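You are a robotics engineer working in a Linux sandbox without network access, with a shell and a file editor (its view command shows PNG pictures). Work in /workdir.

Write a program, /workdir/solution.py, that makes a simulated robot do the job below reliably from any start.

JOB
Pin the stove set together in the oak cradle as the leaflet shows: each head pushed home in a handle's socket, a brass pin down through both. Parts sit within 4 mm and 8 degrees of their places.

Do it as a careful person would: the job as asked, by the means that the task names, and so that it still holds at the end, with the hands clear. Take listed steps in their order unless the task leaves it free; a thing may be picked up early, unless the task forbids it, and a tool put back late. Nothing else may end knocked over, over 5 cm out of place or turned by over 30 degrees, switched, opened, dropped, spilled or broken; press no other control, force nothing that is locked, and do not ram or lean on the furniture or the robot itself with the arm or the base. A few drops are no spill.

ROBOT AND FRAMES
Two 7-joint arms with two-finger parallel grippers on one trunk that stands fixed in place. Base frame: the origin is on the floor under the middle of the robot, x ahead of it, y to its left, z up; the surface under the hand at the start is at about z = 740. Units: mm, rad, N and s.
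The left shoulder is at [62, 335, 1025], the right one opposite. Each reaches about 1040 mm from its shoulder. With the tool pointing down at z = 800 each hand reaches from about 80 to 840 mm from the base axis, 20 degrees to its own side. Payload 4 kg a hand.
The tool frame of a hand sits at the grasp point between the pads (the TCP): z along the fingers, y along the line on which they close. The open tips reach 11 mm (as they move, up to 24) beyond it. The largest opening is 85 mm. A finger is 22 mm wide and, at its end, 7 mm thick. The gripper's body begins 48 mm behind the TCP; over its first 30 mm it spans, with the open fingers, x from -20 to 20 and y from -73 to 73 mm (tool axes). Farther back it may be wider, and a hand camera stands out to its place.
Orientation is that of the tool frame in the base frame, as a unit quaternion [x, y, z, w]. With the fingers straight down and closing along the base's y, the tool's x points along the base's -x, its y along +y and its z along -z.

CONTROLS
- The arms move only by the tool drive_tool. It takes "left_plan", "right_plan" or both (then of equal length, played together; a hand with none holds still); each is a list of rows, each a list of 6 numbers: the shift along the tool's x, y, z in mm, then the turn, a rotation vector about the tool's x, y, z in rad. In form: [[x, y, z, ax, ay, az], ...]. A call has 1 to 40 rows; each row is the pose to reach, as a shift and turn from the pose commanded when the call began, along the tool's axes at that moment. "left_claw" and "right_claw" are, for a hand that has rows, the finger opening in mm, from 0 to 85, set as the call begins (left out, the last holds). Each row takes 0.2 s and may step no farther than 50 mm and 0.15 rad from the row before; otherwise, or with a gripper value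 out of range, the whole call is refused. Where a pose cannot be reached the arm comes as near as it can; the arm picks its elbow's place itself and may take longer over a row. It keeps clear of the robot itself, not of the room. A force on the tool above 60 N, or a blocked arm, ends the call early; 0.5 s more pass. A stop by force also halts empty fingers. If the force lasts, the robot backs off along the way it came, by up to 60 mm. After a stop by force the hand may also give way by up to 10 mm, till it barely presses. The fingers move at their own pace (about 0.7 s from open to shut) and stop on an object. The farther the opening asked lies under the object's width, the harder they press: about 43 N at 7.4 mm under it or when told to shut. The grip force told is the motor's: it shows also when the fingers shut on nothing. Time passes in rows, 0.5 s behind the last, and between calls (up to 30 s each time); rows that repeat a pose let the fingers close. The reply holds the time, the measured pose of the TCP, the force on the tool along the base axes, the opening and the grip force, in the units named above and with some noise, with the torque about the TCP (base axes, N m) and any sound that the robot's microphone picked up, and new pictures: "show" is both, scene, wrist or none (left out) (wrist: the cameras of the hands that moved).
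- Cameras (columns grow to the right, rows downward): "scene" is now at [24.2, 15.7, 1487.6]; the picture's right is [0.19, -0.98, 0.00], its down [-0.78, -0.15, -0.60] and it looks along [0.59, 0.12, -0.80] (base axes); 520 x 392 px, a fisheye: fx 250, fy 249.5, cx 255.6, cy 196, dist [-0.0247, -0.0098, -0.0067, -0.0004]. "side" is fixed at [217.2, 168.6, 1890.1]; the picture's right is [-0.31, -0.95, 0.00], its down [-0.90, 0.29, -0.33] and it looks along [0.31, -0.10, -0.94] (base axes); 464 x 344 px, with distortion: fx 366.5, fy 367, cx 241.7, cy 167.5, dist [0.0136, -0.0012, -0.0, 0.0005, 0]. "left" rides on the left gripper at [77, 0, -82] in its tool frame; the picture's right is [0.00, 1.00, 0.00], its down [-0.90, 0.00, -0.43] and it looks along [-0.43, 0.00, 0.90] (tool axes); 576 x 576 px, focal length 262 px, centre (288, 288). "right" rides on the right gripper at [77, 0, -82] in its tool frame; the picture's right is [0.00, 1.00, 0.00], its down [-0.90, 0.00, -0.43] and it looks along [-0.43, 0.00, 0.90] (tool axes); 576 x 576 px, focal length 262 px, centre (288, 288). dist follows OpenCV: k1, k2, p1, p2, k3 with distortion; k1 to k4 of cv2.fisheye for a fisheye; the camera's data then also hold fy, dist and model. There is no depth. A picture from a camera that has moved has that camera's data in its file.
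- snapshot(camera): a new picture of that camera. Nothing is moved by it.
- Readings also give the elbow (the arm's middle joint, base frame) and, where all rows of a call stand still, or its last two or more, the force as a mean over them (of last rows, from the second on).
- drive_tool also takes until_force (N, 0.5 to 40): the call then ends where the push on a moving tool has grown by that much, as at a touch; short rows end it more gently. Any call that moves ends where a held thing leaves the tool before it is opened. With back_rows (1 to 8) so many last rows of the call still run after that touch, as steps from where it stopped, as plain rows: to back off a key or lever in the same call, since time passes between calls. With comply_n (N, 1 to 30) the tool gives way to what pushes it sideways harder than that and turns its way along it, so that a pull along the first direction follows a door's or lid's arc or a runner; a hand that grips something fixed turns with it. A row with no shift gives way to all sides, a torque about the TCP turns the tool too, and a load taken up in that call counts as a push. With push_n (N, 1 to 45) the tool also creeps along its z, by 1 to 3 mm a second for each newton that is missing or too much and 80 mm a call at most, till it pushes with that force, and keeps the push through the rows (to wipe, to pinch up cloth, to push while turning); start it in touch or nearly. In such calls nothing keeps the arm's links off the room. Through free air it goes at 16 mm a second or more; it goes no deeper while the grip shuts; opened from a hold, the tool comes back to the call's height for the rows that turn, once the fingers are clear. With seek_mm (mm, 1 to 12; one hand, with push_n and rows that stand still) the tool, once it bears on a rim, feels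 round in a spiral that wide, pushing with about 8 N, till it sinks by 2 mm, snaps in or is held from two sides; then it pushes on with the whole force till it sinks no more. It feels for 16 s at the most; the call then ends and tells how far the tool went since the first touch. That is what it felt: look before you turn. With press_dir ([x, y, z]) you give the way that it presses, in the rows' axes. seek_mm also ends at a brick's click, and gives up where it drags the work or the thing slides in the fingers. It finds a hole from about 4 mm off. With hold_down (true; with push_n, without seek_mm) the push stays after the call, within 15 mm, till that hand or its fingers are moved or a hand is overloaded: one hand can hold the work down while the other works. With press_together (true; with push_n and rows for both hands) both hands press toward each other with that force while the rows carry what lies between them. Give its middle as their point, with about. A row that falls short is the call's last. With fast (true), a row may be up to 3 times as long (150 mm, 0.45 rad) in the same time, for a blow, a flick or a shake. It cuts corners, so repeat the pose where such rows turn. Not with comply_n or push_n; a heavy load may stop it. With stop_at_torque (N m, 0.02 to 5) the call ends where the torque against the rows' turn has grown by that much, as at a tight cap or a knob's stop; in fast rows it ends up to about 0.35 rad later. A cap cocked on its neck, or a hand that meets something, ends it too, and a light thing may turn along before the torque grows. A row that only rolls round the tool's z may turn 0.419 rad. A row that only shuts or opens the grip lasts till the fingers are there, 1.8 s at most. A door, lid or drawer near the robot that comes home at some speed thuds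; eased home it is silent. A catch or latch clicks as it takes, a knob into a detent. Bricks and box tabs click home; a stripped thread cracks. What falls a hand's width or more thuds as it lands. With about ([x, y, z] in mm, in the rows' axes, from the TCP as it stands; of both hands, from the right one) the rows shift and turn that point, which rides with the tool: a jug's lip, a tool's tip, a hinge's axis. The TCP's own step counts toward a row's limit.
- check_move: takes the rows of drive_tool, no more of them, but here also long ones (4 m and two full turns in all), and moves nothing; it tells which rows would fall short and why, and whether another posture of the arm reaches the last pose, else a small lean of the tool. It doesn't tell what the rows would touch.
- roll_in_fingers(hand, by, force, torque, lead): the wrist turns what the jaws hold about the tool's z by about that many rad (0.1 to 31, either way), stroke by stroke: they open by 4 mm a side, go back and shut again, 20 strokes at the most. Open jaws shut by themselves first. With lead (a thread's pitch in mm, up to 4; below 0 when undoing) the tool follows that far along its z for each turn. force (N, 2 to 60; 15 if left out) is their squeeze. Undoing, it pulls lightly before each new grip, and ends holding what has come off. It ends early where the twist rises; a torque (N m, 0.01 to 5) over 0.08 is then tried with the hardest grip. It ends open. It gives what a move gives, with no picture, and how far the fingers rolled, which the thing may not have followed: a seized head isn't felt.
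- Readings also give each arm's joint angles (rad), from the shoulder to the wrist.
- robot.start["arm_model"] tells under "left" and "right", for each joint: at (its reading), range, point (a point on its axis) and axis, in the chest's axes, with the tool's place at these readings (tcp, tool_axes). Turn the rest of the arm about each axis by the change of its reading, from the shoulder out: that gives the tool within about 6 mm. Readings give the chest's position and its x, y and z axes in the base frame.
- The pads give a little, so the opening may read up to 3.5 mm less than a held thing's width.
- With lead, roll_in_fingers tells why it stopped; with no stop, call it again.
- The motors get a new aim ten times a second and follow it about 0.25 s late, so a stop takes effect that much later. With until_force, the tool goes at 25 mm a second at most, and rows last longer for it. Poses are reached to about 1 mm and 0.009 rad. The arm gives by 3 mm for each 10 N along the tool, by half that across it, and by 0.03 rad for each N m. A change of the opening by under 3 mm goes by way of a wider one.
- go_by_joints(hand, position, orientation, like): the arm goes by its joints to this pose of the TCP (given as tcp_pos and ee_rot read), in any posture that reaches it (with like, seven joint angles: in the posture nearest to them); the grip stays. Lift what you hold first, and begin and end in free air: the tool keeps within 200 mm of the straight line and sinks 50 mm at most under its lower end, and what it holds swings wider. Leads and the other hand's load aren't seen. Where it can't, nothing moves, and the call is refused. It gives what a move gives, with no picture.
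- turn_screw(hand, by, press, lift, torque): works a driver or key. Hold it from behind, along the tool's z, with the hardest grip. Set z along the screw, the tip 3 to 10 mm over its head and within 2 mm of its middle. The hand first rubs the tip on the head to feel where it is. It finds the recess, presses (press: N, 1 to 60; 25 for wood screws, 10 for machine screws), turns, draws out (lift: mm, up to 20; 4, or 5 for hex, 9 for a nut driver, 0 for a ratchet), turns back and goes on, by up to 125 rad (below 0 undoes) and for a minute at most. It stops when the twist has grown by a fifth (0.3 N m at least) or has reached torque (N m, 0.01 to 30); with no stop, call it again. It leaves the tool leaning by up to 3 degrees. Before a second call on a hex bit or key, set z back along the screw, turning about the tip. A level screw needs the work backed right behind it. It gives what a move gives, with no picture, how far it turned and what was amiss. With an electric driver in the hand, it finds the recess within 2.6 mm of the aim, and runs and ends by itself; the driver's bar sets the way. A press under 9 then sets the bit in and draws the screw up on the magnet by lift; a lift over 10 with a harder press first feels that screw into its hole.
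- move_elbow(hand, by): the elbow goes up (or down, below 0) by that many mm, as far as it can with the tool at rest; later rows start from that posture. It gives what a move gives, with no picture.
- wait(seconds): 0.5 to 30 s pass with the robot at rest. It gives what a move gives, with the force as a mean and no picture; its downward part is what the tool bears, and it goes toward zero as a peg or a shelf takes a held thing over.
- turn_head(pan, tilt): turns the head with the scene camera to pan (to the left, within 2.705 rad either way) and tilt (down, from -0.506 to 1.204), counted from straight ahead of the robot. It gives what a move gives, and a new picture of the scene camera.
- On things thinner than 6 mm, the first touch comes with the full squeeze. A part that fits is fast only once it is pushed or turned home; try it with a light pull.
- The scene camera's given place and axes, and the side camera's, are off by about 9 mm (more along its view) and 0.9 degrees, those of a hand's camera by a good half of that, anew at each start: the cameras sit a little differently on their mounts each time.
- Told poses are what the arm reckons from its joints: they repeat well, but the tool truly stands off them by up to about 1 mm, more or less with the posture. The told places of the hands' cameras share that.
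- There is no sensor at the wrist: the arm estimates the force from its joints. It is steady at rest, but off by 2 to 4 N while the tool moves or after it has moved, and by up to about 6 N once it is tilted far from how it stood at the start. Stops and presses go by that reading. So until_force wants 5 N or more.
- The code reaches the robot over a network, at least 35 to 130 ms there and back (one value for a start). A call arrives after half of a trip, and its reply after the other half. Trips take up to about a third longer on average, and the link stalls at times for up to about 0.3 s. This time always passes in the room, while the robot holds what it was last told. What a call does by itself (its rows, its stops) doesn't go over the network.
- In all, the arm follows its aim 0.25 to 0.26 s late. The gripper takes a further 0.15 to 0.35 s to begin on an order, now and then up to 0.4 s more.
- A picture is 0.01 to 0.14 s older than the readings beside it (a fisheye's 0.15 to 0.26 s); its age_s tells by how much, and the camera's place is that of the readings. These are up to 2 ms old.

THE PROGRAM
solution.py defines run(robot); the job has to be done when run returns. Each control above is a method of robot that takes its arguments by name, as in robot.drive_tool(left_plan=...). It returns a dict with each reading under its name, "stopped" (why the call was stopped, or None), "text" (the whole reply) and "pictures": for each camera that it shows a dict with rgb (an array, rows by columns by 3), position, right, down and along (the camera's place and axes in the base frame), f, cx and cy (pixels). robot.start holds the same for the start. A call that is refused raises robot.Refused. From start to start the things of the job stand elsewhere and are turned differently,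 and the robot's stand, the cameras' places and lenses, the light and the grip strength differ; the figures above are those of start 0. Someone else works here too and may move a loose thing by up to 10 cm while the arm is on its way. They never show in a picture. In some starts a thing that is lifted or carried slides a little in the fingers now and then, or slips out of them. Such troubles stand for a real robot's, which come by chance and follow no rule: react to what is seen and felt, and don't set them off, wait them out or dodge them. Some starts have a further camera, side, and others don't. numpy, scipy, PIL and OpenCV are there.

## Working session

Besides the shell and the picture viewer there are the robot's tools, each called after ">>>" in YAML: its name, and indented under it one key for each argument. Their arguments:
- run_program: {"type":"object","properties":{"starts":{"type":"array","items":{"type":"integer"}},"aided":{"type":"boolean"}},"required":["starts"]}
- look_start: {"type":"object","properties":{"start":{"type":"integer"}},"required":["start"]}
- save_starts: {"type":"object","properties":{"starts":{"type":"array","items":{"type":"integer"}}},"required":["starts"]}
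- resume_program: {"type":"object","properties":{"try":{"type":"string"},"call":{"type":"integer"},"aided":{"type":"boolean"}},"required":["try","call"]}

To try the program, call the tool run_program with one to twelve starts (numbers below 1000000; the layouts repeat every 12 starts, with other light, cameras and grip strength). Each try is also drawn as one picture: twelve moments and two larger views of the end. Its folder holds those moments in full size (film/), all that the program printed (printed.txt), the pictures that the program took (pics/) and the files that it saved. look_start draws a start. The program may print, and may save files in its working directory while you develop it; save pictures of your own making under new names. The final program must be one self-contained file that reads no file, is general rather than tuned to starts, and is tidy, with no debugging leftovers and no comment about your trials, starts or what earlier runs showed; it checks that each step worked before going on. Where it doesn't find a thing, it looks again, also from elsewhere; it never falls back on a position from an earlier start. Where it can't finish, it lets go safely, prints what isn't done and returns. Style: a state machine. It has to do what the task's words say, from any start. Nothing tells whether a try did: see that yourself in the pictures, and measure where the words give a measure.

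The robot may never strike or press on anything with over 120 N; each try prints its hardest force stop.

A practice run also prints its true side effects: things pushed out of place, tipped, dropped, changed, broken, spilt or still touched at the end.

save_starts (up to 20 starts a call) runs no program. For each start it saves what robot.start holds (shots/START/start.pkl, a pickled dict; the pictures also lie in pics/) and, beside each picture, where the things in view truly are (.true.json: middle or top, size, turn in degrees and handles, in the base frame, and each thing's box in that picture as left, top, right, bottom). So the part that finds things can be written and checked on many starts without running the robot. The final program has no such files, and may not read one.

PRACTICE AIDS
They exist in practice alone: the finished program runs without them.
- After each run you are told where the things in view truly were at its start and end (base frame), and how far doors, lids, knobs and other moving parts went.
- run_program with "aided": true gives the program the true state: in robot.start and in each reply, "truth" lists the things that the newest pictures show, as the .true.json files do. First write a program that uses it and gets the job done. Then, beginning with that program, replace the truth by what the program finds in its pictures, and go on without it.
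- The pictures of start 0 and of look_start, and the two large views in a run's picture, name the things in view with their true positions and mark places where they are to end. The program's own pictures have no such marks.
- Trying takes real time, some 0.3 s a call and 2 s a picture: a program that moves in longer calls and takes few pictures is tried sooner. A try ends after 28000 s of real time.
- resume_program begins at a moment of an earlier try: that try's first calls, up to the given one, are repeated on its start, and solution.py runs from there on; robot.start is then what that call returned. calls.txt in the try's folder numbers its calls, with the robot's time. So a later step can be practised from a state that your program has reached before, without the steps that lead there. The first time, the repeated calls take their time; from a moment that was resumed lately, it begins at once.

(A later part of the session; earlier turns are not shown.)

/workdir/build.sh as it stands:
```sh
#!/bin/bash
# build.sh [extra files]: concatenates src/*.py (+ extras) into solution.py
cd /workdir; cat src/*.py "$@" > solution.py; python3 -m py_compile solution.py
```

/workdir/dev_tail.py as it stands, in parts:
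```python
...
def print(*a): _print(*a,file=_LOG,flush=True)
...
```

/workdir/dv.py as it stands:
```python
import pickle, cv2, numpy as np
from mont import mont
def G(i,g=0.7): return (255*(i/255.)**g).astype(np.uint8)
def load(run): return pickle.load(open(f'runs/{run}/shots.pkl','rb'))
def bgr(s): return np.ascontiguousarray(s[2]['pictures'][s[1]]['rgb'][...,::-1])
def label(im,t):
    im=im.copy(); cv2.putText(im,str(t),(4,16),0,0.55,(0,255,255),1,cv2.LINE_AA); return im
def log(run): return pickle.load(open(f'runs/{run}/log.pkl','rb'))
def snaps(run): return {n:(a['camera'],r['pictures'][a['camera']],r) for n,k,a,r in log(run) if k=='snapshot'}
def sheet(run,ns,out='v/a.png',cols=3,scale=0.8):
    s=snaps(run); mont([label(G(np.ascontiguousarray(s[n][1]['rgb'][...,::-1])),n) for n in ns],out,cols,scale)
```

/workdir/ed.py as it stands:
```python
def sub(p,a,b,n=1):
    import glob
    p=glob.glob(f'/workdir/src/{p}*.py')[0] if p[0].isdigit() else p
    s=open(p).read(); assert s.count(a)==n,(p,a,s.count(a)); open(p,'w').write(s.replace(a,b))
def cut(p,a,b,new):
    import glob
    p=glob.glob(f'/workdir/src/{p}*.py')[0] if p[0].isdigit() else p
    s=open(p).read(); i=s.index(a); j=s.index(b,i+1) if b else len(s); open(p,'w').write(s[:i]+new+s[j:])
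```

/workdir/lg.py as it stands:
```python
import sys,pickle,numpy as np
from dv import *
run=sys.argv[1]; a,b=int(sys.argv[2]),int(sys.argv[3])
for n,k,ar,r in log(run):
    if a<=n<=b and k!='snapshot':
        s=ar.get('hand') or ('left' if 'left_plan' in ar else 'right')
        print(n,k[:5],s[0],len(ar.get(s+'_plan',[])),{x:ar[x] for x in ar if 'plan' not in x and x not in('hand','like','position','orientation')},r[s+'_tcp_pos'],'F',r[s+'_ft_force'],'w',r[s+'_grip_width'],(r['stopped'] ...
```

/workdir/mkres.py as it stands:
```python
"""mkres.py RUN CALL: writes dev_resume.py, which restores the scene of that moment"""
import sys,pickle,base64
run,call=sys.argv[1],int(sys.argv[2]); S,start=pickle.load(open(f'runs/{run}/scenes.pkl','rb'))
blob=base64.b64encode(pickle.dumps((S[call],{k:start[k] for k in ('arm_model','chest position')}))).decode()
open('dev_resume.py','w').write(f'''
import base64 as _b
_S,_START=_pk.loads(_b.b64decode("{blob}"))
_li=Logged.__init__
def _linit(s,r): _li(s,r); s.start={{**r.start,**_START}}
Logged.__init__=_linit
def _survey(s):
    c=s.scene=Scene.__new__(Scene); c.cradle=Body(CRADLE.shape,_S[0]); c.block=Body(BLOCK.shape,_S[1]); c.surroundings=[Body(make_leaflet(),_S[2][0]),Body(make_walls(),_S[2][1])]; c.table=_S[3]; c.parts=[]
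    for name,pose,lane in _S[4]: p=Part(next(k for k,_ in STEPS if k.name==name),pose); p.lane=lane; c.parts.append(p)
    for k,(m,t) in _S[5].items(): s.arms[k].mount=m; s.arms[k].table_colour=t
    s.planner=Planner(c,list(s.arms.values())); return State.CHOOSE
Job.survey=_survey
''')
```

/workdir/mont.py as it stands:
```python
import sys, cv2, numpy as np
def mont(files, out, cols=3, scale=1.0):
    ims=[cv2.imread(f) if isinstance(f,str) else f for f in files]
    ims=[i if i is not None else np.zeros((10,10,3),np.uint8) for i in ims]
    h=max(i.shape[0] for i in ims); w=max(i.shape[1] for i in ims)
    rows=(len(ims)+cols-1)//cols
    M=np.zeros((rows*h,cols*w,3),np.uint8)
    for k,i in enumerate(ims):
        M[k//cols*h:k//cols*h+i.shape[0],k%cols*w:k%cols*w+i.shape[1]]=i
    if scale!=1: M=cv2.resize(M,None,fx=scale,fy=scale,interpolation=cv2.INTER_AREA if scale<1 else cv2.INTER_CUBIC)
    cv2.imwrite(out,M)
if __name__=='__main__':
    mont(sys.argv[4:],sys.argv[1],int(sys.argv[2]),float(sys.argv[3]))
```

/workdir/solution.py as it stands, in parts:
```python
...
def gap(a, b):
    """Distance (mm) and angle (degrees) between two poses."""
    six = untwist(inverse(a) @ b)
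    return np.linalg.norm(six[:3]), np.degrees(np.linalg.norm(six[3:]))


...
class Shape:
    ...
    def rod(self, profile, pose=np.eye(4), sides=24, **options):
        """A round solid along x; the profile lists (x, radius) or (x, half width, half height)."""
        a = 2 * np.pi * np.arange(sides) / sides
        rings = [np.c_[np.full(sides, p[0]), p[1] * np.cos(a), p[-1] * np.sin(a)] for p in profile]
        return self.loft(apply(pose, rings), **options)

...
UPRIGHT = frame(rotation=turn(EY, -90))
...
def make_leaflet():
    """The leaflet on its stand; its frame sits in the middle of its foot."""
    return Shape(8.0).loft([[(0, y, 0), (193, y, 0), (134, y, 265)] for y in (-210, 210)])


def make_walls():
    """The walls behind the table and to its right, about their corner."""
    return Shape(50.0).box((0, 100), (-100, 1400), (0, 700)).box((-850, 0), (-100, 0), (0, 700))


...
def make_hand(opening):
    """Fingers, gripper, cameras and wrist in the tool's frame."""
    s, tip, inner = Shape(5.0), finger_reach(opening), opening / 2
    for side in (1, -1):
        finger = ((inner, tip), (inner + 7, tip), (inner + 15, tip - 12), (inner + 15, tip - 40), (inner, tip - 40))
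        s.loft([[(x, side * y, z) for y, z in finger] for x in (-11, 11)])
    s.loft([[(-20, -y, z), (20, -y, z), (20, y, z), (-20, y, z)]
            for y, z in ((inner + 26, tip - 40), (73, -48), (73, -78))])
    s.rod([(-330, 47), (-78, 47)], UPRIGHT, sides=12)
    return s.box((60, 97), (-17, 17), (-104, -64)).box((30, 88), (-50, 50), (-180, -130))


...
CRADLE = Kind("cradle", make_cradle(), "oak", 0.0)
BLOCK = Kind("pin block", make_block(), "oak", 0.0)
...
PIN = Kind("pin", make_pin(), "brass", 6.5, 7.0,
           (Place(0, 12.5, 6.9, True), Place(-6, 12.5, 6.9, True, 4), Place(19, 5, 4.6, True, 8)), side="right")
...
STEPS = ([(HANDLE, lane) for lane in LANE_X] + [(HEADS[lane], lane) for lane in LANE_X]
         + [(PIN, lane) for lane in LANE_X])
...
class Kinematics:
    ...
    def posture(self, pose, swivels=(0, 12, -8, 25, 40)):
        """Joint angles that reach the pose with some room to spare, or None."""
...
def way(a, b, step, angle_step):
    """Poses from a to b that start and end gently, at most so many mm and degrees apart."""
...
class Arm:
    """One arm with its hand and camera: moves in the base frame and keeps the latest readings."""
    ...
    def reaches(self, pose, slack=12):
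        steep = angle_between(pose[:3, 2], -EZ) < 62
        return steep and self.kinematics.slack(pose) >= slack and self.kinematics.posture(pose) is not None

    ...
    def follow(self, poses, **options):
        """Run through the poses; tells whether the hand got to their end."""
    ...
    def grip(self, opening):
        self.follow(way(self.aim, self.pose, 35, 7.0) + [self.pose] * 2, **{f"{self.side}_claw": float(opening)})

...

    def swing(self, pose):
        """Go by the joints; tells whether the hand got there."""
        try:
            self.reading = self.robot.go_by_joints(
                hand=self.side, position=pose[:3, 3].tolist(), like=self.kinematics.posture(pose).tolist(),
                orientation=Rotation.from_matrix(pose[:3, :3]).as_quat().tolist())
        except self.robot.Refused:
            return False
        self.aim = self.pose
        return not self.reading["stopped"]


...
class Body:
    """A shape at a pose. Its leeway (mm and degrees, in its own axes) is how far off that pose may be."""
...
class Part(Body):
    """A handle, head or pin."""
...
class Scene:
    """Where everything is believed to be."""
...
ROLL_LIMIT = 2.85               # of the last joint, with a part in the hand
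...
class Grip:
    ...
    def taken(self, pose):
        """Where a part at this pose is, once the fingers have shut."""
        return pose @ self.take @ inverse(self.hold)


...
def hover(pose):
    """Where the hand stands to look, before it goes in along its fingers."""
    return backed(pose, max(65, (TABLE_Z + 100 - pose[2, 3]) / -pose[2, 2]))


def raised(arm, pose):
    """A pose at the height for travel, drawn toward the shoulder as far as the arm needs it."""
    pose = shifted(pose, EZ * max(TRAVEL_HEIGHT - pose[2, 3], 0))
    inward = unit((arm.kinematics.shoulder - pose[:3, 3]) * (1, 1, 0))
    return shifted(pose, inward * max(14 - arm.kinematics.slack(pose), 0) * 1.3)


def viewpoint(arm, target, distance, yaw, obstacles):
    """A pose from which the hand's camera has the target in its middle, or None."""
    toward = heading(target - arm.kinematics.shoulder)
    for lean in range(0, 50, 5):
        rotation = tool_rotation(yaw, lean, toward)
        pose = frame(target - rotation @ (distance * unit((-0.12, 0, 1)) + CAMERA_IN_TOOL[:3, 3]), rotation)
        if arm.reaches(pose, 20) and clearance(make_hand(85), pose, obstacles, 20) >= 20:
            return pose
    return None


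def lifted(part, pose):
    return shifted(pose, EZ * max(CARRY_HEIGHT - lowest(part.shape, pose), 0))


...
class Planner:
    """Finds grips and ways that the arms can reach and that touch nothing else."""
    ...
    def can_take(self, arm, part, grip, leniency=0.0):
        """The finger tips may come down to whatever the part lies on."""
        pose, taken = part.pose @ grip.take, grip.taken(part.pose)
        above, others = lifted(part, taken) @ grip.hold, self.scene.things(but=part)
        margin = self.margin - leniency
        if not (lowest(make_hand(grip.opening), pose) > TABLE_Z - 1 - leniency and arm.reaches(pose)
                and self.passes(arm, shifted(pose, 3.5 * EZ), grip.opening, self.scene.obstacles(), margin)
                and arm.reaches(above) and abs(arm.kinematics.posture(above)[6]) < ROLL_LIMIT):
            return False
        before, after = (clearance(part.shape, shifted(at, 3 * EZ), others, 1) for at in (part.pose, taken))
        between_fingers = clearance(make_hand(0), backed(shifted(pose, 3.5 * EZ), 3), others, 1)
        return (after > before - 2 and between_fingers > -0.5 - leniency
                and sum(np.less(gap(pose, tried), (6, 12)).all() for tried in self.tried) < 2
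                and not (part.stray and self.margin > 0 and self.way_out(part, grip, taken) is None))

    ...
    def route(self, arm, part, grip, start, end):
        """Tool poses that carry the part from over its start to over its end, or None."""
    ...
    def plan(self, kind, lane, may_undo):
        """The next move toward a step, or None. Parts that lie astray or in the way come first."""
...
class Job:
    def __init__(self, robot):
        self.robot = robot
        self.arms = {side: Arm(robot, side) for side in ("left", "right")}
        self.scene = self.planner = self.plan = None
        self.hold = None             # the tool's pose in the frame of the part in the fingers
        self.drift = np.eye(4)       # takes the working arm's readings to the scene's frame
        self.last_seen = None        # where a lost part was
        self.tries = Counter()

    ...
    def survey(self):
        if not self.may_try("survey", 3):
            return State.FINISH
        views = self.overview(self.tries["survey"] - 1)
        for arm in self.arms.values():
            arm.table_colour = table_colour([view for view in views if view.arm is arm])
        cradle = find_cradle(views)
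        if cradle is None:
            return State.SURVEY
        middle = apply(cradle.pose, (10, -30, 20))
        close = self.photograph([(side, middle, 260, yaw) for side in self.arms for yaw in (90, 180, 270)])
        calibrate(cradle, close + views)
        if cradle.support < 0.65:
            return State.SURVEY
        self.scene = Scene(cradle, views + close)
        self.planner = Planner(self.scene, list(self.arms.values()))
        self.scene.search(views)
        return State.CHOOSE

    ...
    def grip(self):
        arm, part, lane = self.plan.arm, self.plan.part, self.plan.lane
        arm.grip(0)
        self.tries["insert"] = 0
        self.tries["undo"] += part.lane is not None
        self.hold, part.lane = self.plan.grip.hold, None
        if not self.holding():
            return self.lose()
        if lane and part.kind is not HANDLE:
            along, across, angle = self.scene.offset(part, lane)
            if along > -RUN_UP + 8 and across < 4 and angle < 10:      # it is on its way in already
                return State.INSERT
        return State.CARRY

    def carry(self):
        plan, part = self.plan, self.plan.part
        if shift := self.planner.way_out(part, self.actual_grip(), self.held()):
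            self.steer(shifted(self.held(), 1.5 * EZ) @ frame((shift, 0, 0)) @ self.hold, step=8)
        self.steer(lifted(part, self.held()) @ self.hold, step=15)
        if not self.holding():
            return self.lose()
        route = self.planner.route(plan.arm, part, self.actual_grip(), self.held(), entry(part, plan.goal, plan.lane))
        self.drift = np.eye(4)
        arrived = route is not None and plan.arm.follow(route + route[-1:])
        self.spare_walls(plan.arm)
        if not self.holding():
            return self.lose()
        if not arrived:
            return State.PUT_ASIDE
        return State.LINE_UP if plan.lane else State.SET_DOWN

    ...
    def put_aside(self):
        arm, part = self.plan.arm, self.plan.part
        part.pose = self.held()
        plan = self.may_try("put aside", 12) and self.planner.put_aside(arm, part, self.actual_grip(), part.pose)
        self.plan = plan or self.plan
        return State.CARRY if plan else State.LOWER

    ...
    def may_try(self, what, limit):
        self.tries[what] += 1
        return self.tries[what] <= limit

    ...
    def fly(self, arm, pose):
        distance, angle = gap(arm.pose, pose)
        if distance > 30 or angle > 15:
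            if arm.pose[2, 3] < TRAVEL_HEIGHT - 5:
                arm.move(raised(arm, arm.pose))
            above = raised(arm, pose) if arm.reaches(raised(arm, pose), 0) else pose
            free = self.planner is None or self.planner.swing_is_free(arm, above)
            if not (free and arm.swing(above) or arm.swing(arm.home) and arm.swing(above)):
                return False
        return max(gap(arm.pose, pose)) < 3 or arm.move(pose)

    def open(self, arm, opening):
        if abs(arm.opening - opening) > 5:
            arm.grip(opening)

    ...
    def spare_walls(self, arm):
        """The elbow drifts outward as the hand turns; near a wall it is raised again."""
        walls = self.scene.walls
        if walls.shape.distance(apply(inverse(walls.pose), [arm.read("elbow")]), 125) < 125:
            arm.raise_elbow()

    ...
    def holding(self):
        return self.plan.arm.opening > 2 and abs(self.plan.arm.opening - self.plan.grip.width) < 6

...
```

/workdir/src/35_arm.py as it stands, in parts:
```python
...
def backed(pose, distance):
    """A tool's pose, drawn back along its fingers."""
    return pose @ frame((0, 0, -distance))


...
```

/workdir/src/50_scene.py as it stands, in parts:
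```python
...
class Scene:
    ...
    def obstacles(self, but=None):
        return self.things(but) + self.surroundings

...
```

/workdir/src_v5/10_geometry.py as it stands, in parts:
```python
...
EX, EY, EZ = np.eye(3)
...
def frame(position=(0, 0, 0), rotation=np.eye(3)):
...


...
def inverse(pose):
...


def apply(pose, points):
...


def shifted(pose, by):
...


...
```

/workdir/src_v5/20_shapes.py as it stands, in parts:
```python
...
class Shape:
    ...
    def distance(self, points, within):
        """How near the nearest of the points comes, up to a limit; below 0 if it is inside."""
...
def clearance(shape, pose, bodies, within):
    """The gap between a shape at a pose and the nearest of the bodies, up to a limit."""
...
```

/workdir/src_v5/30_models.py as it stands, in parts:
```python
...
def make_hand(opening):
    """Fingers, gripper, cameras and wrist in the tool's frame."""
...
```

View /workdir/v/a.png

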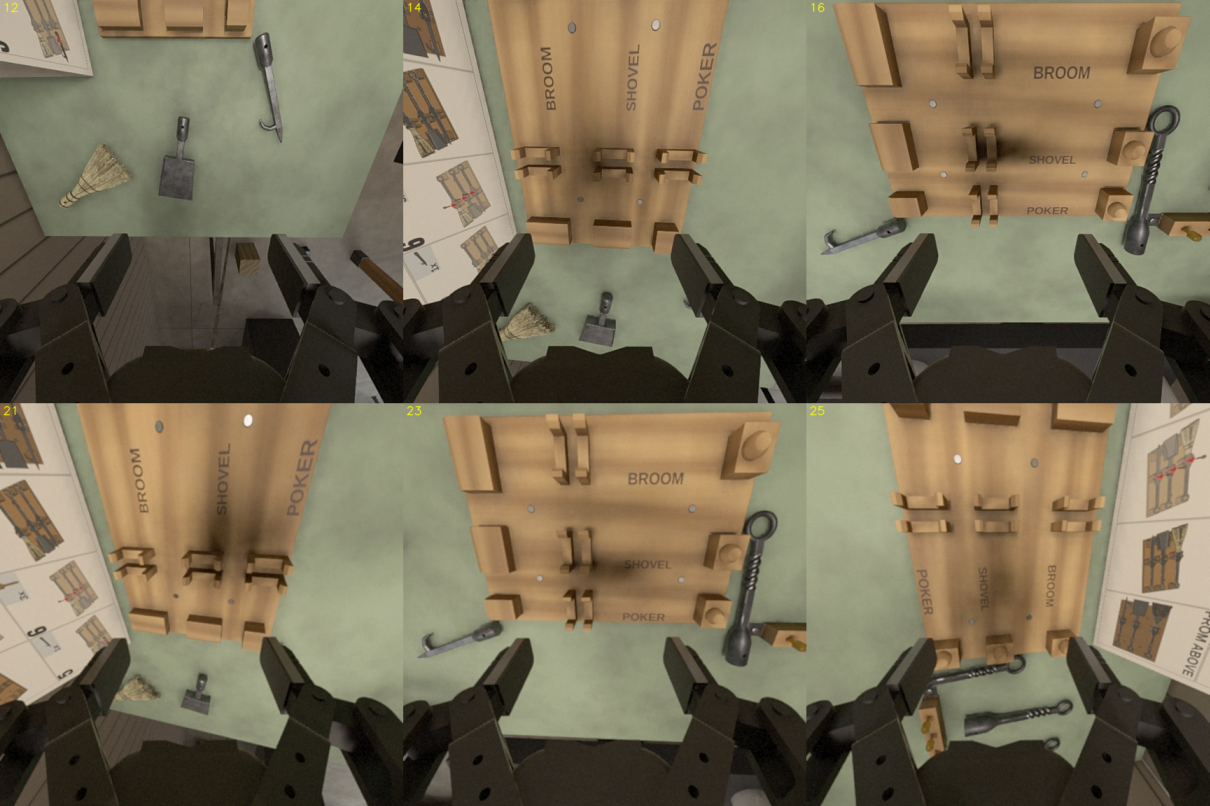

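```bash
cd /workdir && for r in 024_start29 024_start33 025_start24 025_start30 025_start32 025_start45; do echo == $r; grep -B4 "descend>SEARCH" runs/$r/dev.txt | cut -c1-150 | grep -v "^--"; done | grep -v "sits in\|check>"; python3 lg.py 025_start24 344 347 | cut -c1-200;python3 lg.py 025_start30 117 120 | cut -c1-200; python3 lg.py 025_start32 133 136 | cut -c1-200
```

```text
== 024_start29
#127-126 choose>APPROACH l shovel head->shovel c0.0 w13 p0 r0 sw0 o31 at [383.5, 368.8, 752.4][-93.9, 0.1, 2.0] cpu1
     fit#58 sho v130 0.87/273 [-1.2,0.6,0.4,-2.0,0.2,0.0]
     fit#59 sho v134 0.10/153 [2.8,0.6,0.0,-0.0,0.0,0.2]
#131-136 descend>SEARCH  cpu0
== 024_start33
#117-116 choose>APPROACH l shovel head->[760.0, 370.0, 752.2][0.0, 0.0, 0.0] c0.0 w13 p0 r0 sw0 o31 at [747.0, 260.4, 752.9][-7.4, 0.1, -0.3] cpu3
     fit#47 sho v122 0.89/285 [-0.3,1.3,-0.4,0.1,-0.1,-0.0]
#123-127 descend>SEARCH  cpu0
== 025_start24
#341-340 choose>APPROACH r pin->shovel c6.5 w12 p55 r0 sw5 o30 at [659.7, -227.8, 747.1][-90.0, 7.2, 0.0] cpu2
     fit#138 pin v343 0.98/89 [0.0,-0.6,0.0,0.0,-0.1,-0.0]
#344-348 descend>SEARCH  cpu0
     fit#150 pin v353 0.88/406 [-0.4,0.8,0.5,0.0,-0.2,-0.1] x4
#349-365 search>CHOOSE missing [] cpu4
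#366-365 choose>APPROACH r pin->shovel c6.5 w12 p55 r0 sw5 o30 at [659.9, -227.9, 747.1][-90.1, 6.8, -0.0] cpu2
     fit#151 pin v370 0.98/89 [-0.2,-0.6,-0.1,-0.0,0.2,-0.0]
#371-375 descend>SEARCH  cpu0
== 025_start30
     fit#50 bro v106 0.75/884 [-2.8,-0.1,-0.8,-3.0,1.2,0.0] x4
#104-112 search>CHOOSE missing [] cpu16
#113-112 choose>APPROACH l broom head->broom c3.2 w26 p32 r0 sw0 o44 at [920.0, 463.2, 754.3][-13.3, 0.8, 0.1] cpu1
     fit#51 bro v116 0.75/232 [-0.5,-0.2,0.3,-0.5,0.7,-0.1]
#117-121 descend>SEARCH  cpu0
== 025_start32
#122-124 set_down>RELEASE [-1.1,0.3,0.9,0.1,0.3,-0.1] F[2.0, -1.0, 1.0] cpu0
     fit#41 bro v128 0.93/248 [-0.2,0.2,0.3,0.2,0.1,-0.6]
#129-128 choose>APPROACH l broom head->broom c1.0 w26 p0 r5 sw0 o44 at [760.5, 471.3, 752.6][-90.8, 0.1, 0.2] cpu1
     fit#42 bro v132 0.64/247 [1.4,6.1,0.1,-0.0,0.3,-0.1]
#133-137 descend>SEARCH  cpu0
== 025_start45
#157-156 choose>APPROACH l shovel head->shovel c0.0 w13 p0 r0 sw0 o31 at [759.9, 369.0, 751.3][-0.3, -0.1, -0.0] cpu0
     fit#54 sho v160 0.91/274 [-0.4,0.8,0.3,0.2,-0.0,0.1]
#161-165 descend>SEARCH  cpu0
344 drive r 3 {'right_claw': 30.0} [652.4, -137.0, 839.6] F [-0.3, -0.5, -0.5] w 30.0 
345 drive r 6 {} [656.0, -188.8, 792.4] F [-0.9, -1.2, -2.7] w 30.0 
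346 drive r 12 {'until_force': 8} [657.9, -204.0, 780.2] F [0.8, -3.9, 1.2] w 30.0 stopped in row 8 (right hand): the force on the tool changed by as muc
347 drive r 9 {} [652.0, -135.8, 839.3] F [0.5, -1.5, -1.5] w 30.4 
117 drive l 3 {'left_claw': 44.0} [838.3, 482.4, 839.1] F [1.4, -1.0, -3.9] w 44.0 
118 drive l 3 {} [860.4, 477.7, 804.9] F [1.9, 0.6, -4.0] w 44.0 
119 drive l 11 {'until_force': 8} [878.7, 475.5, 786.4] F [2.2, -2.7, -1.9] w 44.0 stopped in row 10 (left hand): the force on the tool changed by as muc
120 drive l 8 {} [846.2, 483.2, 841.7] F [1.4, 0.2, -4.2] w 44.0 
133 drive l 3 {'left_claw': 44.0} [753.0, 504.5, 839.3] F [1.5, 0.7, 1.4] w 44.5 
134 drive l 2 {} [762.3, 502.6, 807.0] F [1.2, 0.3, 0.2] w 44.5 
135 drive l 12 {'until_force': 8} [765.0, 502.9, 785.6] F [1.4, -0.5, 3.0] w 44.5 stopped in row 9 (left hand): the force on the tool changed by as much
136 drive l 8 {} [758.1, 502.6, 849.7] F [1.3, 0.0, 0.3] w 44.5 
```

```bash
cd /workdir && for r in 025_start30 025_start32 025_start45; do grep -v "fit#" runs/$r/dev.txt | grep -A2 "descend>SEARCH" | tail -1 | cut -c1-150; done; python3 - <<'E'
from dv import *
for n,k,ar,r in log('025_start24'):
    if n in (342,345,346,372,373,399,400,401) and k!='snapshot':
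        print(n,r['right_joint angles'],r['right_elbow'],r['right_tcp_pos'],r['right_ft_force'],r['right_moment'],(r['stopped'] or '')[:22])
for n,k,ar,r in log('025_start45'):
    if n in (162,163) and k!='snapshot':
        print(n,r['left_tcp_pos'],r['left_ft_force'],r['left_moment'],(r['stopped'] or '')[:22])
E
python3 - <<'E'
from dv import *
sheet('025_start24',[343],cols=1,scale=0.9)
E
```

```text
#132-131 choose>APPROACH l broom head->broom c5.4 w26 p44 r0 sw0 o44 at [985.7, 501.5, 755.3][-11.3, 0.1, 1.4] cpu1
#148-147 choose>APPROACH l broom head->broom c1.0 w26 p0 r5 sw0 o44 at [769.1, 385.3, 752.2][-92.1, -1.5, 0.4] cpu1
#176-175 choose>APPROACH l shovel head->shovel c0.0 w13 p0 r0 sw0 o31 at [792.4, 418.5, 751.0][-2.8, -0.6, -1.5] cpu0
342 [0.644, 1.346, 0.065, 0.457, 0.644, 1.796, -2.239] [391.1, -88.0, 1118.9] [653.1, -136.3, 838.9] [-0.4, 0.2, -1.3] [-0.29, -0.26, 0.2] 
345 [0.574, 1.304, 0.03, 0.712, 0.682, 1.597, -2.334] [404.2, -114.2, 1136.1] [656.0, -188.8, 792.4] [-0.9, -1.2, -2.7] [-0.28, -0.21, 0.17] 
346 [0.557, 1.295, 0.037, 0.773, 0.684, 1.536, -2.353] [406.9, -121.0, 1139.1] [657.9, -204.0, 780.2] [0.8, -3.9, 1.2] [0.1, -0.01, 0.13] stopped in row 8 (righ
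372 [0.578, 1.306, 0.037, 0.716, 0.682, 1.595, -2.334] [402.9, -113.0, 1135.1] [655.6, -189.1, 792.3] [-1.1, -2.5, 0.3] [0.01, -0.24, 0.22] 
373 [0.56, 1.297, 0.042, 0.768, 0.681, 1.541, -2.347] [405.9, -119.0, 1138.0] [657.3, -203.0, 781.0] [-2.2, -1.7, 0.7] [-0.01, -0.26, 0.38] stopped in row 8 (righ
399 [0.599, 1.052, 0.061, 1.236, 0.745, 1.138, -2.229] [365.0, -128.1, 1233.0] [644.8, -196.1, 795.9] [0.4, 0.1, -2.2] [-0.44, -0.11, 0.22] 
400 [0.56, 1.091, 0.08, 1.253, 0.759, 1.058, -2.236] [378.9, -135.9, 1218.9] [656.0, -220.1, 767.0] [-0.3, -3.0, -3.6] [-0.17, -0.27, 0.3] 
162 [711.2, 370.3, 805.6] [-1.1, 0.2, -0.9] [0.0, -0.26, 0.05] 
163 [711.0, 370.2, 786.3] [-0.4, 0.9, 1.7] [-0.2, 0.06, 0.05] stopped in row 8 (left
```

```bash
cd /workdir && cat t28.py | head -50; cat dev_resume.py | cut -c1-200 | tail -22
```

```text
from t17 import *
arms=[Arm(RB,'left'),Arm(RB,'right')]
for s in range(12):
    sc=scene_for(s); P=Planner(sc,arms); out=[]; t=time.time()
    for kind,lane in STEPS:
        for k in range(3):
            p=P.plan(kind,lane,True)
            if not p: out.append('NONE'); break
            out.append('%s%s%.0f'%(p.arm.side[0],'' if p.lane else '*',p.cost))
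            p.part.pose=sc.seat(kind,lane) if p.lane else p.goal; p.part.lane=p.lane
            if p.lane: break
        if not p or not p.lane: q=sc.loose(kind)[0]; q.pose=sc.seat(kind,lane); q.lane=lane
    print(s,' '.join(out),'%.0fs'%(time.time()-t))

import base64 as _b
_S,_START=_pk.loads(_b.b64decode("gASVHxMAAAAAAAAojBZudW1weS5fY29yZS5tdWx0aWFycmF5lIwMX3JlY29uc3RydWN0lJOUjAVudW1weZSMB25kYXJyYXmUk5RLAIWUQwFilIeUUpQoSwFLBEsEhpRoA4wFZHR5cGWUk5SMAmY4lImIh5RSlChLA4wBPJ
_li=Logged.__init__
def _linit(s,r): _li(s,r); s.start={**r.start,**_START}
Logged.__init__=_linit
def _survey(s):
    c=s.scene=Scene.__new__(Scene); c.cradle=Body(CRADLE.shape,_S[0]); c.block=Body(BLOCK.shape,_S[1]); c.surroundings=[Body(make_leaflet(),_S[2][0]),Body(make_walls(),_S[2][1])]; c.table=_S[3]; c.par
    for name,pose,lane in _S[4]: p=Part(next(k for k,_ in STEPS if k.name==name),pose); p.lane=lane; c.parts.append(p)
    for k,(m,t) in _S[5].items(): s.arms[k].mount=m; s.arms[k].table_colour=t
    s.planner=Planner(c,list(s.arms.values())); return State.CHOOSE
Job.survey=_survey
```

```bash
cd /workdir && cat > e12.py <<'E'
from ed import *
sub('35','''    def swing(self, pose):''','''    def winds_alike(self, a, b):
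        """Whether the postures for two poses that are near each other have the wrist wound the same way."""
        postures = self.kinematics.posture(a), self.kinematics.posture(b)
        return all(joints is not None for joints in postures) and abs(np.subtract(*postures)[[4, 6]].sum()) < np.pi

    def swing(self, pose):''')
sub('60','''    """A pose at the height for travel, drawn toward the shoulder as far as the arm needs it."""
''','''    """A pose at the height for travel, drawn toward the shoulder as far as the arm needs it."""
''')
sub('60','''def viewpoint(''','''def arrival(arm, pose):
    """Where the arm ends its travel on the way to a pose."""
    above = raised(arm, pose)
    return above if arm.reaches(above, 0) else pose


def viewpoint(''')
sub('70','''            above = raised(arm, pose) if arm.reaches(raised(arm, pose), 0) else pose
''','''            above = arrival(arm, pose)
''')
sub('60','''                and arm.reaches(above) and abs(arm.kinematics.posture(above)[6]) < ROLL_LIMIT):
''','''                and arm.reaches(above) and abs(arm.kinematics.posture(above)[6]) < ROLL_LIMIT
                and arm.winds_alike(arrival(arm, hover(pose)), above)):
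''')
sub('70','''        self.tries["insert"] = 0
''','''        self.tries["insert"] = self.tries["put aside"] = 0
''')
sub('70','may_try("put aside", 12)','may_try("put aside", 3)')
sub('70','''        arrived = route is not None and plan.arm.follow(route + route[-1:])
        self.spare_walls(plan.arm)
        if not self.holding():
''','''        arrived = route is not None and plan.arm.follow(route + route[-1:])
        if route and not arrived and self.holding():      # back the way it came
            reached = np.argmin([sum(gap(plan.arm.pose, pose)) for pose in route])
            plan.arm.follow(route[reached::-1] + [start] * 2)
        self.spare_walls(plan.arm)
        if not self.holding():
''')
sub('70','''        self.drift = np.eye(4)
        arrived''','''        start, self.drift = plan.arm.pose, np.eye(4)
        arrived''')
sub('70','''        if cradle.support < 0.65:
''','''        if cradle.support < 0.65 - 0.05 * self.tries["survey"]:
''')
sub('30','''    s.rod([(-330, 47), (-78, 47)], UPRIGHT, sides=12)''','''    s.rod([(-330, 51), (-78, 51)], UPRIGHT, sides=16)''')
E
python3 e12.py && ./build.sh && sed -i 's/c.surroundings=\[Body(make_leaflet(),_S\[2\]\[0\]),Body(make_walls(),_S\[2\]\[1\])\];/c.surroundings=[Body(make_leaflet(),_S[2][0]),Body(make_walls(),_S[2][1])]; c.walls=c.surroundings[1];/' mkres.py && grep -c "c.walls" mkres.py; cat > t36.py <<'E'
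import pickle,sys,numpy as np
from solution import *
class R: pass
def load(run,n):
    S,st=pickle.load(open(f'runs/{run}/scenes.pkl','rb')); _S=S[n]; r=R(); r.start=st
    c=Scene.__new__(Scene); c.cradle=Body(CRADLE.shape,_S[0]); c.block=Body(BLOCK.shape,_S[1]); c.surroundings=[Body(make_leaflet(),_S[2][0]),Body(make_walls(),_S[2][1])]; c.walls=c.surroundings[1]; c.table=_S[3]; c.parts=[]
    for name,pose,lane in _S[4]: p=Part(next(k for k,_ in STEPS if k.name==name),pose); p.lane=lane; c.parts.append(p)
    arms=[Arm(r,'left'),Arm(r,'right')]
    return c,Planner(c,arms)
def show(p):
    if not p: return 'NONE'
    z=p.grip.hold[:3,2]; pose=p.part.pose@p.grip.take; k=p.arm.kinematics
    return '%s %s->%s c%.1f p%.0f sw%.0f at %s'%(p.arm.side[0],p.part.kind.name,p.lane or p.goal[:3,3].round(),p.cost,np.degrees(np.arcsin(z[0])),gap(p.grip.take,p.grip.hold)[1],p.part.pose[:3,3].round())+' '+str(k.posture(arrival(p.arm,hover(pose)))[4:].round(2))+str(k.posture(lifted(p.part,p.grip.taken(p.part.pose))@p.grip.hold)[4:].round(2))
if __name__=='__main__':
    for n,lane in ((229,'broom'),(340,'shovel')):
        c,P=load('025_start24',n); print(show(P.plan(PIN,lane,True)))
        if n==229:
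            keep=Arm.winds_alike; Arm.winds_alike=lambda *a:True; print(' old:',show(P.plan(PIN,lane,True))); Arm.winds_alike=keep
E
python3 t36.py; (python3 t28.py > o28.txt 2>&1 &)
```

```text
1
r pin->broom c2.6 p68 sw120 at [ 512. -269.  789.] [-0.57  0.39 -2.08][-0.52  0.4  -2.16]
 old: r pin->broom c2.6 p68 sw90 at [ 512. -269.  789.] [-0.49  0.31 -2.84][0.21 0.3  2.77]
r pin->shovel c2.2 p68 sw180 at [744.  90. 808.] [0.25 1.14 2.4 ][0.24 1.24 2.45]
```

```bash
cd /workdir && sed -i 's/    arms=\[Arm(r/    c.note_seated(); arms=[Arm(r/' t36.py && python3 t36.py | tail -1; sleep 420; cat o28.txt
```

```text
r pin->shovel c6.5 p55 sw5 at [ 660. -228.  747.] [ 0.72  1.88 -2.19][ 0.73  1.6  -2.3 ]
0 r3 r0 r0 l2 l0 l0 r2 r1 r0 42s
1 r3 r0 r0 l*0 l1 l0 l0 r2 r1 r0 38s
2 r4 r0 r0 l2 l0 l0 r3 r2 r0 33s
3 r8 r1 r0 l4 l*0 l0 l0 r3 r2 r0 35s
4 r4 r0 r0 l2 l0 l0 r3 r2 r0 38s
5 r3 r0 r0 l1 l0 l0 r2 r1 r0 32s
6 r4 r0 r0 l2 l0 l0 r3 r2 r0 33s
7 r4 r0 r0 l*0 l4 l*0 l0 l0 r2 r1 r0 38s
8 r6 r0 r0 l*0 l1 l0 l0 r3 r2 r0 33s
9 r3 r0 r0 l*0 l7 l0 l0 r2 r1 r0 33s
10 r5 r1 r0 l*0 l2 l0 l0 r3 r2 r0 36s
11 r4 r0 r0 l6 l0 l0 r2 r0 r0 35s
```

```bash
cd /workdir && cat > t37.py <<'E'
from t36 import *
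from dv import log
c,P=load('025_start24',340)
r=[r for n,k,a,r in log('025_start24') if n==346][0]
T=frame(r['right_tcp_pos'],Rotation.from_quat(r['right_ee_rot']).as_matrix())
print(T.round(2))
h=make_hand(30)
for b in c.obstacles():
    d=clearance(h,T,[b],30)
    if d<30:
        pts=apply(inverse(T)@b.pose,b.shape.points)
        ds=[h.distance(p[None],30) for p in pts]; i=np.argmin(ds)
        print(getattr(getattr(b,'kind',None),'name','other'),b.pose[:3,3].round(),round(d,1),'tool pt',pts[i].round(),'base',apply(T,pts[i]).round())
p=P.plan(PIN,'shovel',True); pose=p.part.pose@p.grip.take; print(P.margin,pose[:3,3].round(1))
print([round(clearance(h,backed(shifted(pose,3.5*EZ),b),c.obstacles(),20),1) for b in range(0,50,5)])
E
python3 t37.py
```

```text
the pin sits in the broom lane
[[-7.000e-02 -1.000e+00  5.000e-02  6.579e+02]
 [-6.800e-01  1.000e-02 -7.400e-01 -2.040e+02]
 [ 7.300e-01 -9.000e-02 -6.700e-01  7.802e+02]
 [ 0.000e+00  0.000e+00  0.000e+00  1.000e+00]]
other [638.  90. 740.] 5.2 tool pt [-53.  19. -84.] base [ 638. -106.  796.]
handle [744.  90. 786.] 28.3 tool pt [ -69. -103.  -70.] base [ 762. -107.  786.]
handle [639.  90. 786.] 4.1 tool pt [-54.   7. -74.] base [ 651. -113.  790.]
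handle [555.  90. 786.] 23.8 tool pt [-44. 102. -71.] base [ 556. -121.  786.]
pin [ 660. -228.  747.] 9.2 tool pt [-11.   5.  33.] base [ 655. -221.  750.]
2.5 [ 658.2 -218.8  765.3]
[np.float64(0.9), np.float64(1.1), np.float64(1.3), np.float64(3.2), np.float64(5.1), np.float64(5.8), np.float64(6.3), np.float64(8.4), np.float64(10.3), np.float64(13.3)]
```

```bash
cd /workdir && cat > solution.py <<'E'
import numpy as np
def run(robot):
    r=robot.drive_tool(right_plan=[[0,0,5,0,0,0],[0,0,10,0,0,0],[0,0,10,0,0,0],[0,0,10,0,0,0]])
    for k in range(9):
        r=robot.drive_tool(right_plan=[[0,0,2.5,0,0,0]]*4)
        print(r['right_tcp_pos'],r['right_ft_force'],r['right_moment'])
        if np.linalg.norm(r['right_ft_force'])>16: break
    robot.snapshot(camera='scene')
E
```

```text
(no output)
```

>>> resume_program:
  try: "025_start24"
  call: 345

```text
start 24: the program ran to its end; ended at 729 s after 11 calls; force stops 0; side effects: set handle is still touched; picture: runs/026_start24/film.png
truly, at the start (base frame, mm): socket handle middle [696.0, -196.0, 751.0], turned 2.0 degrees; poker head middle [433.0, 380.0, 749.0], turned -72.0 degrees; brass pin middle [512.0, -226.0, 770.0], turned -90.0 degrees; socket handle middle [677.0, -272.0, 751.0], turned -6.0 degrees; shovel head middle [629.0, 377.0, 752.0], turned -86.0 degrees; brass pin middle [512.0, -269.0, 771.0], turned -90.0 degrees; socket handle middle [604.0, -382.0, 751.0], turned -5.0 degrees; stove broom head middle [802.0, 537.0, 752.0], turned -87.0 degrees; brass pin middle [513.0, -314.0, 771.0], turned -90.0 degrees
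truly, at the end (base frame, mm): socket handle middle [638.0, -7.0, 786.0], turned -90.0 degrees; poker head middle [567.0, 164.0, 785.0], turned -90.0 degrees; brass pin middle [743.0, 88.0, 788.0], turned -90.0 degrees; socket handle middle [555.0, -6.0, 786.0], turned -90.0 degrees; shovel head middle [638.0, 161.0, 785.0], turned -90.0 degrees; brass pin middle [659.0, -248.0, 745.0], turned -1.0 degrees; socket handle middle [742.0, -7.0, 786.0], turned -90.0 degrees; stove broom head middle [744.0, 163.0, 785.0], turned -91.0 degrees; brass pin middle [496.0, -193.0, 746.0], turned -22.0 degrees; stove set leaflet middle [929.0, 60.0, 873.0], turned -90.0 degrees
[656.8, -197.9, 783.0] [-0.6, -0.8, -0.5] [-0.15, -0.15, 0.28]
[657.0, -199.9, 782.1] [-0.8, -1.3, -0.8] [-0.09, -0.16, 0.3]
[657.2, -201.5, 780.5] [-0.4, 1.2, 1.0] [-0.11, -0.1, 0.26]
[657.2, -201.9, 780.2] [0.5, 1.4, 2.5] [0.13, -0.02, 0.14]
[657.8, -202.0, 779.5] [-0.9, 1.7, 3.2] [0.24, -0.03, 0.26]
[658.2, -202.8, 779.3] [-0.6, 2.6, 4.9] [0.35, 0.05, 0.22]
[657.7, -210.3, 774.3] [0.3, -3.0, 1.4] [0.1, -0.04, 0.28]
[657.9, -210.3, 773.9] [1.6, 0.4, 3.1] [0.12, 0.07, 0.1]
[658.4, -210.0, 773.2] [1.7, 0.6, 6.8] [0.49, 0.23, 0.04]
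```

```bash
cd /workdir && python3 - <<'E'
from ed import *
sub('30','s.rod([(-330, 51), (-78, 51)], UPRIGHT, sides=16)','s.rod([(-330, 50), (-130, 61), (-76, 61)], UPRIGHT, sides=16)')
E
./build.sh && python3 t36.py | tail -1; python3 t28.py
```

```text
r pin->shovel c6.8 p48 sw0 at [ 660. -228.  747.] [ 0.61  1.82 -2.1 ][ 0.62  1.58 -2.17]
0 r3 r0 r0 l2 l0 l0 r2 r1 r0 38s
1 r3 r0 r0 l*0 l1 l0 l0 r2 r1 r0 36s
2 r4 r0 r0 l2 l0 l0 r3 r2 r0 31s
3 r8 r1 r0 l4 l*0 l0 l0 r3 r2 r0 32s
4 r4 r0 r0 l2 l0 l0 r3 r2 r0 53s
5 r3 r0 r0 l1 l0 l0 r2 r1 r0 47s
6 r4 r0 r0 l2 l0 l0 r3 r2 r0 48s
7 r4 r0 r0 l*0 l4 l*0 l0 l0 r2 r1 r0 56s
8 r6 r0 r0 l*0 l1 l0 l0 r3 r2 r0 40s
9 r3 r0 r0 l*0 l7 l0 l0 r2 r1 r0 31s
10 r5 r1 r0 l*0 l2 l0 l0 r3 r2 r0 36s
11 r4 r0 r0 l6 l0 l0 r2 r0 r0 35s
```

```bash
cd /workdir && ./build.sh dev_tail.py && cp -r src src_v6
```

```text
(no output)
```

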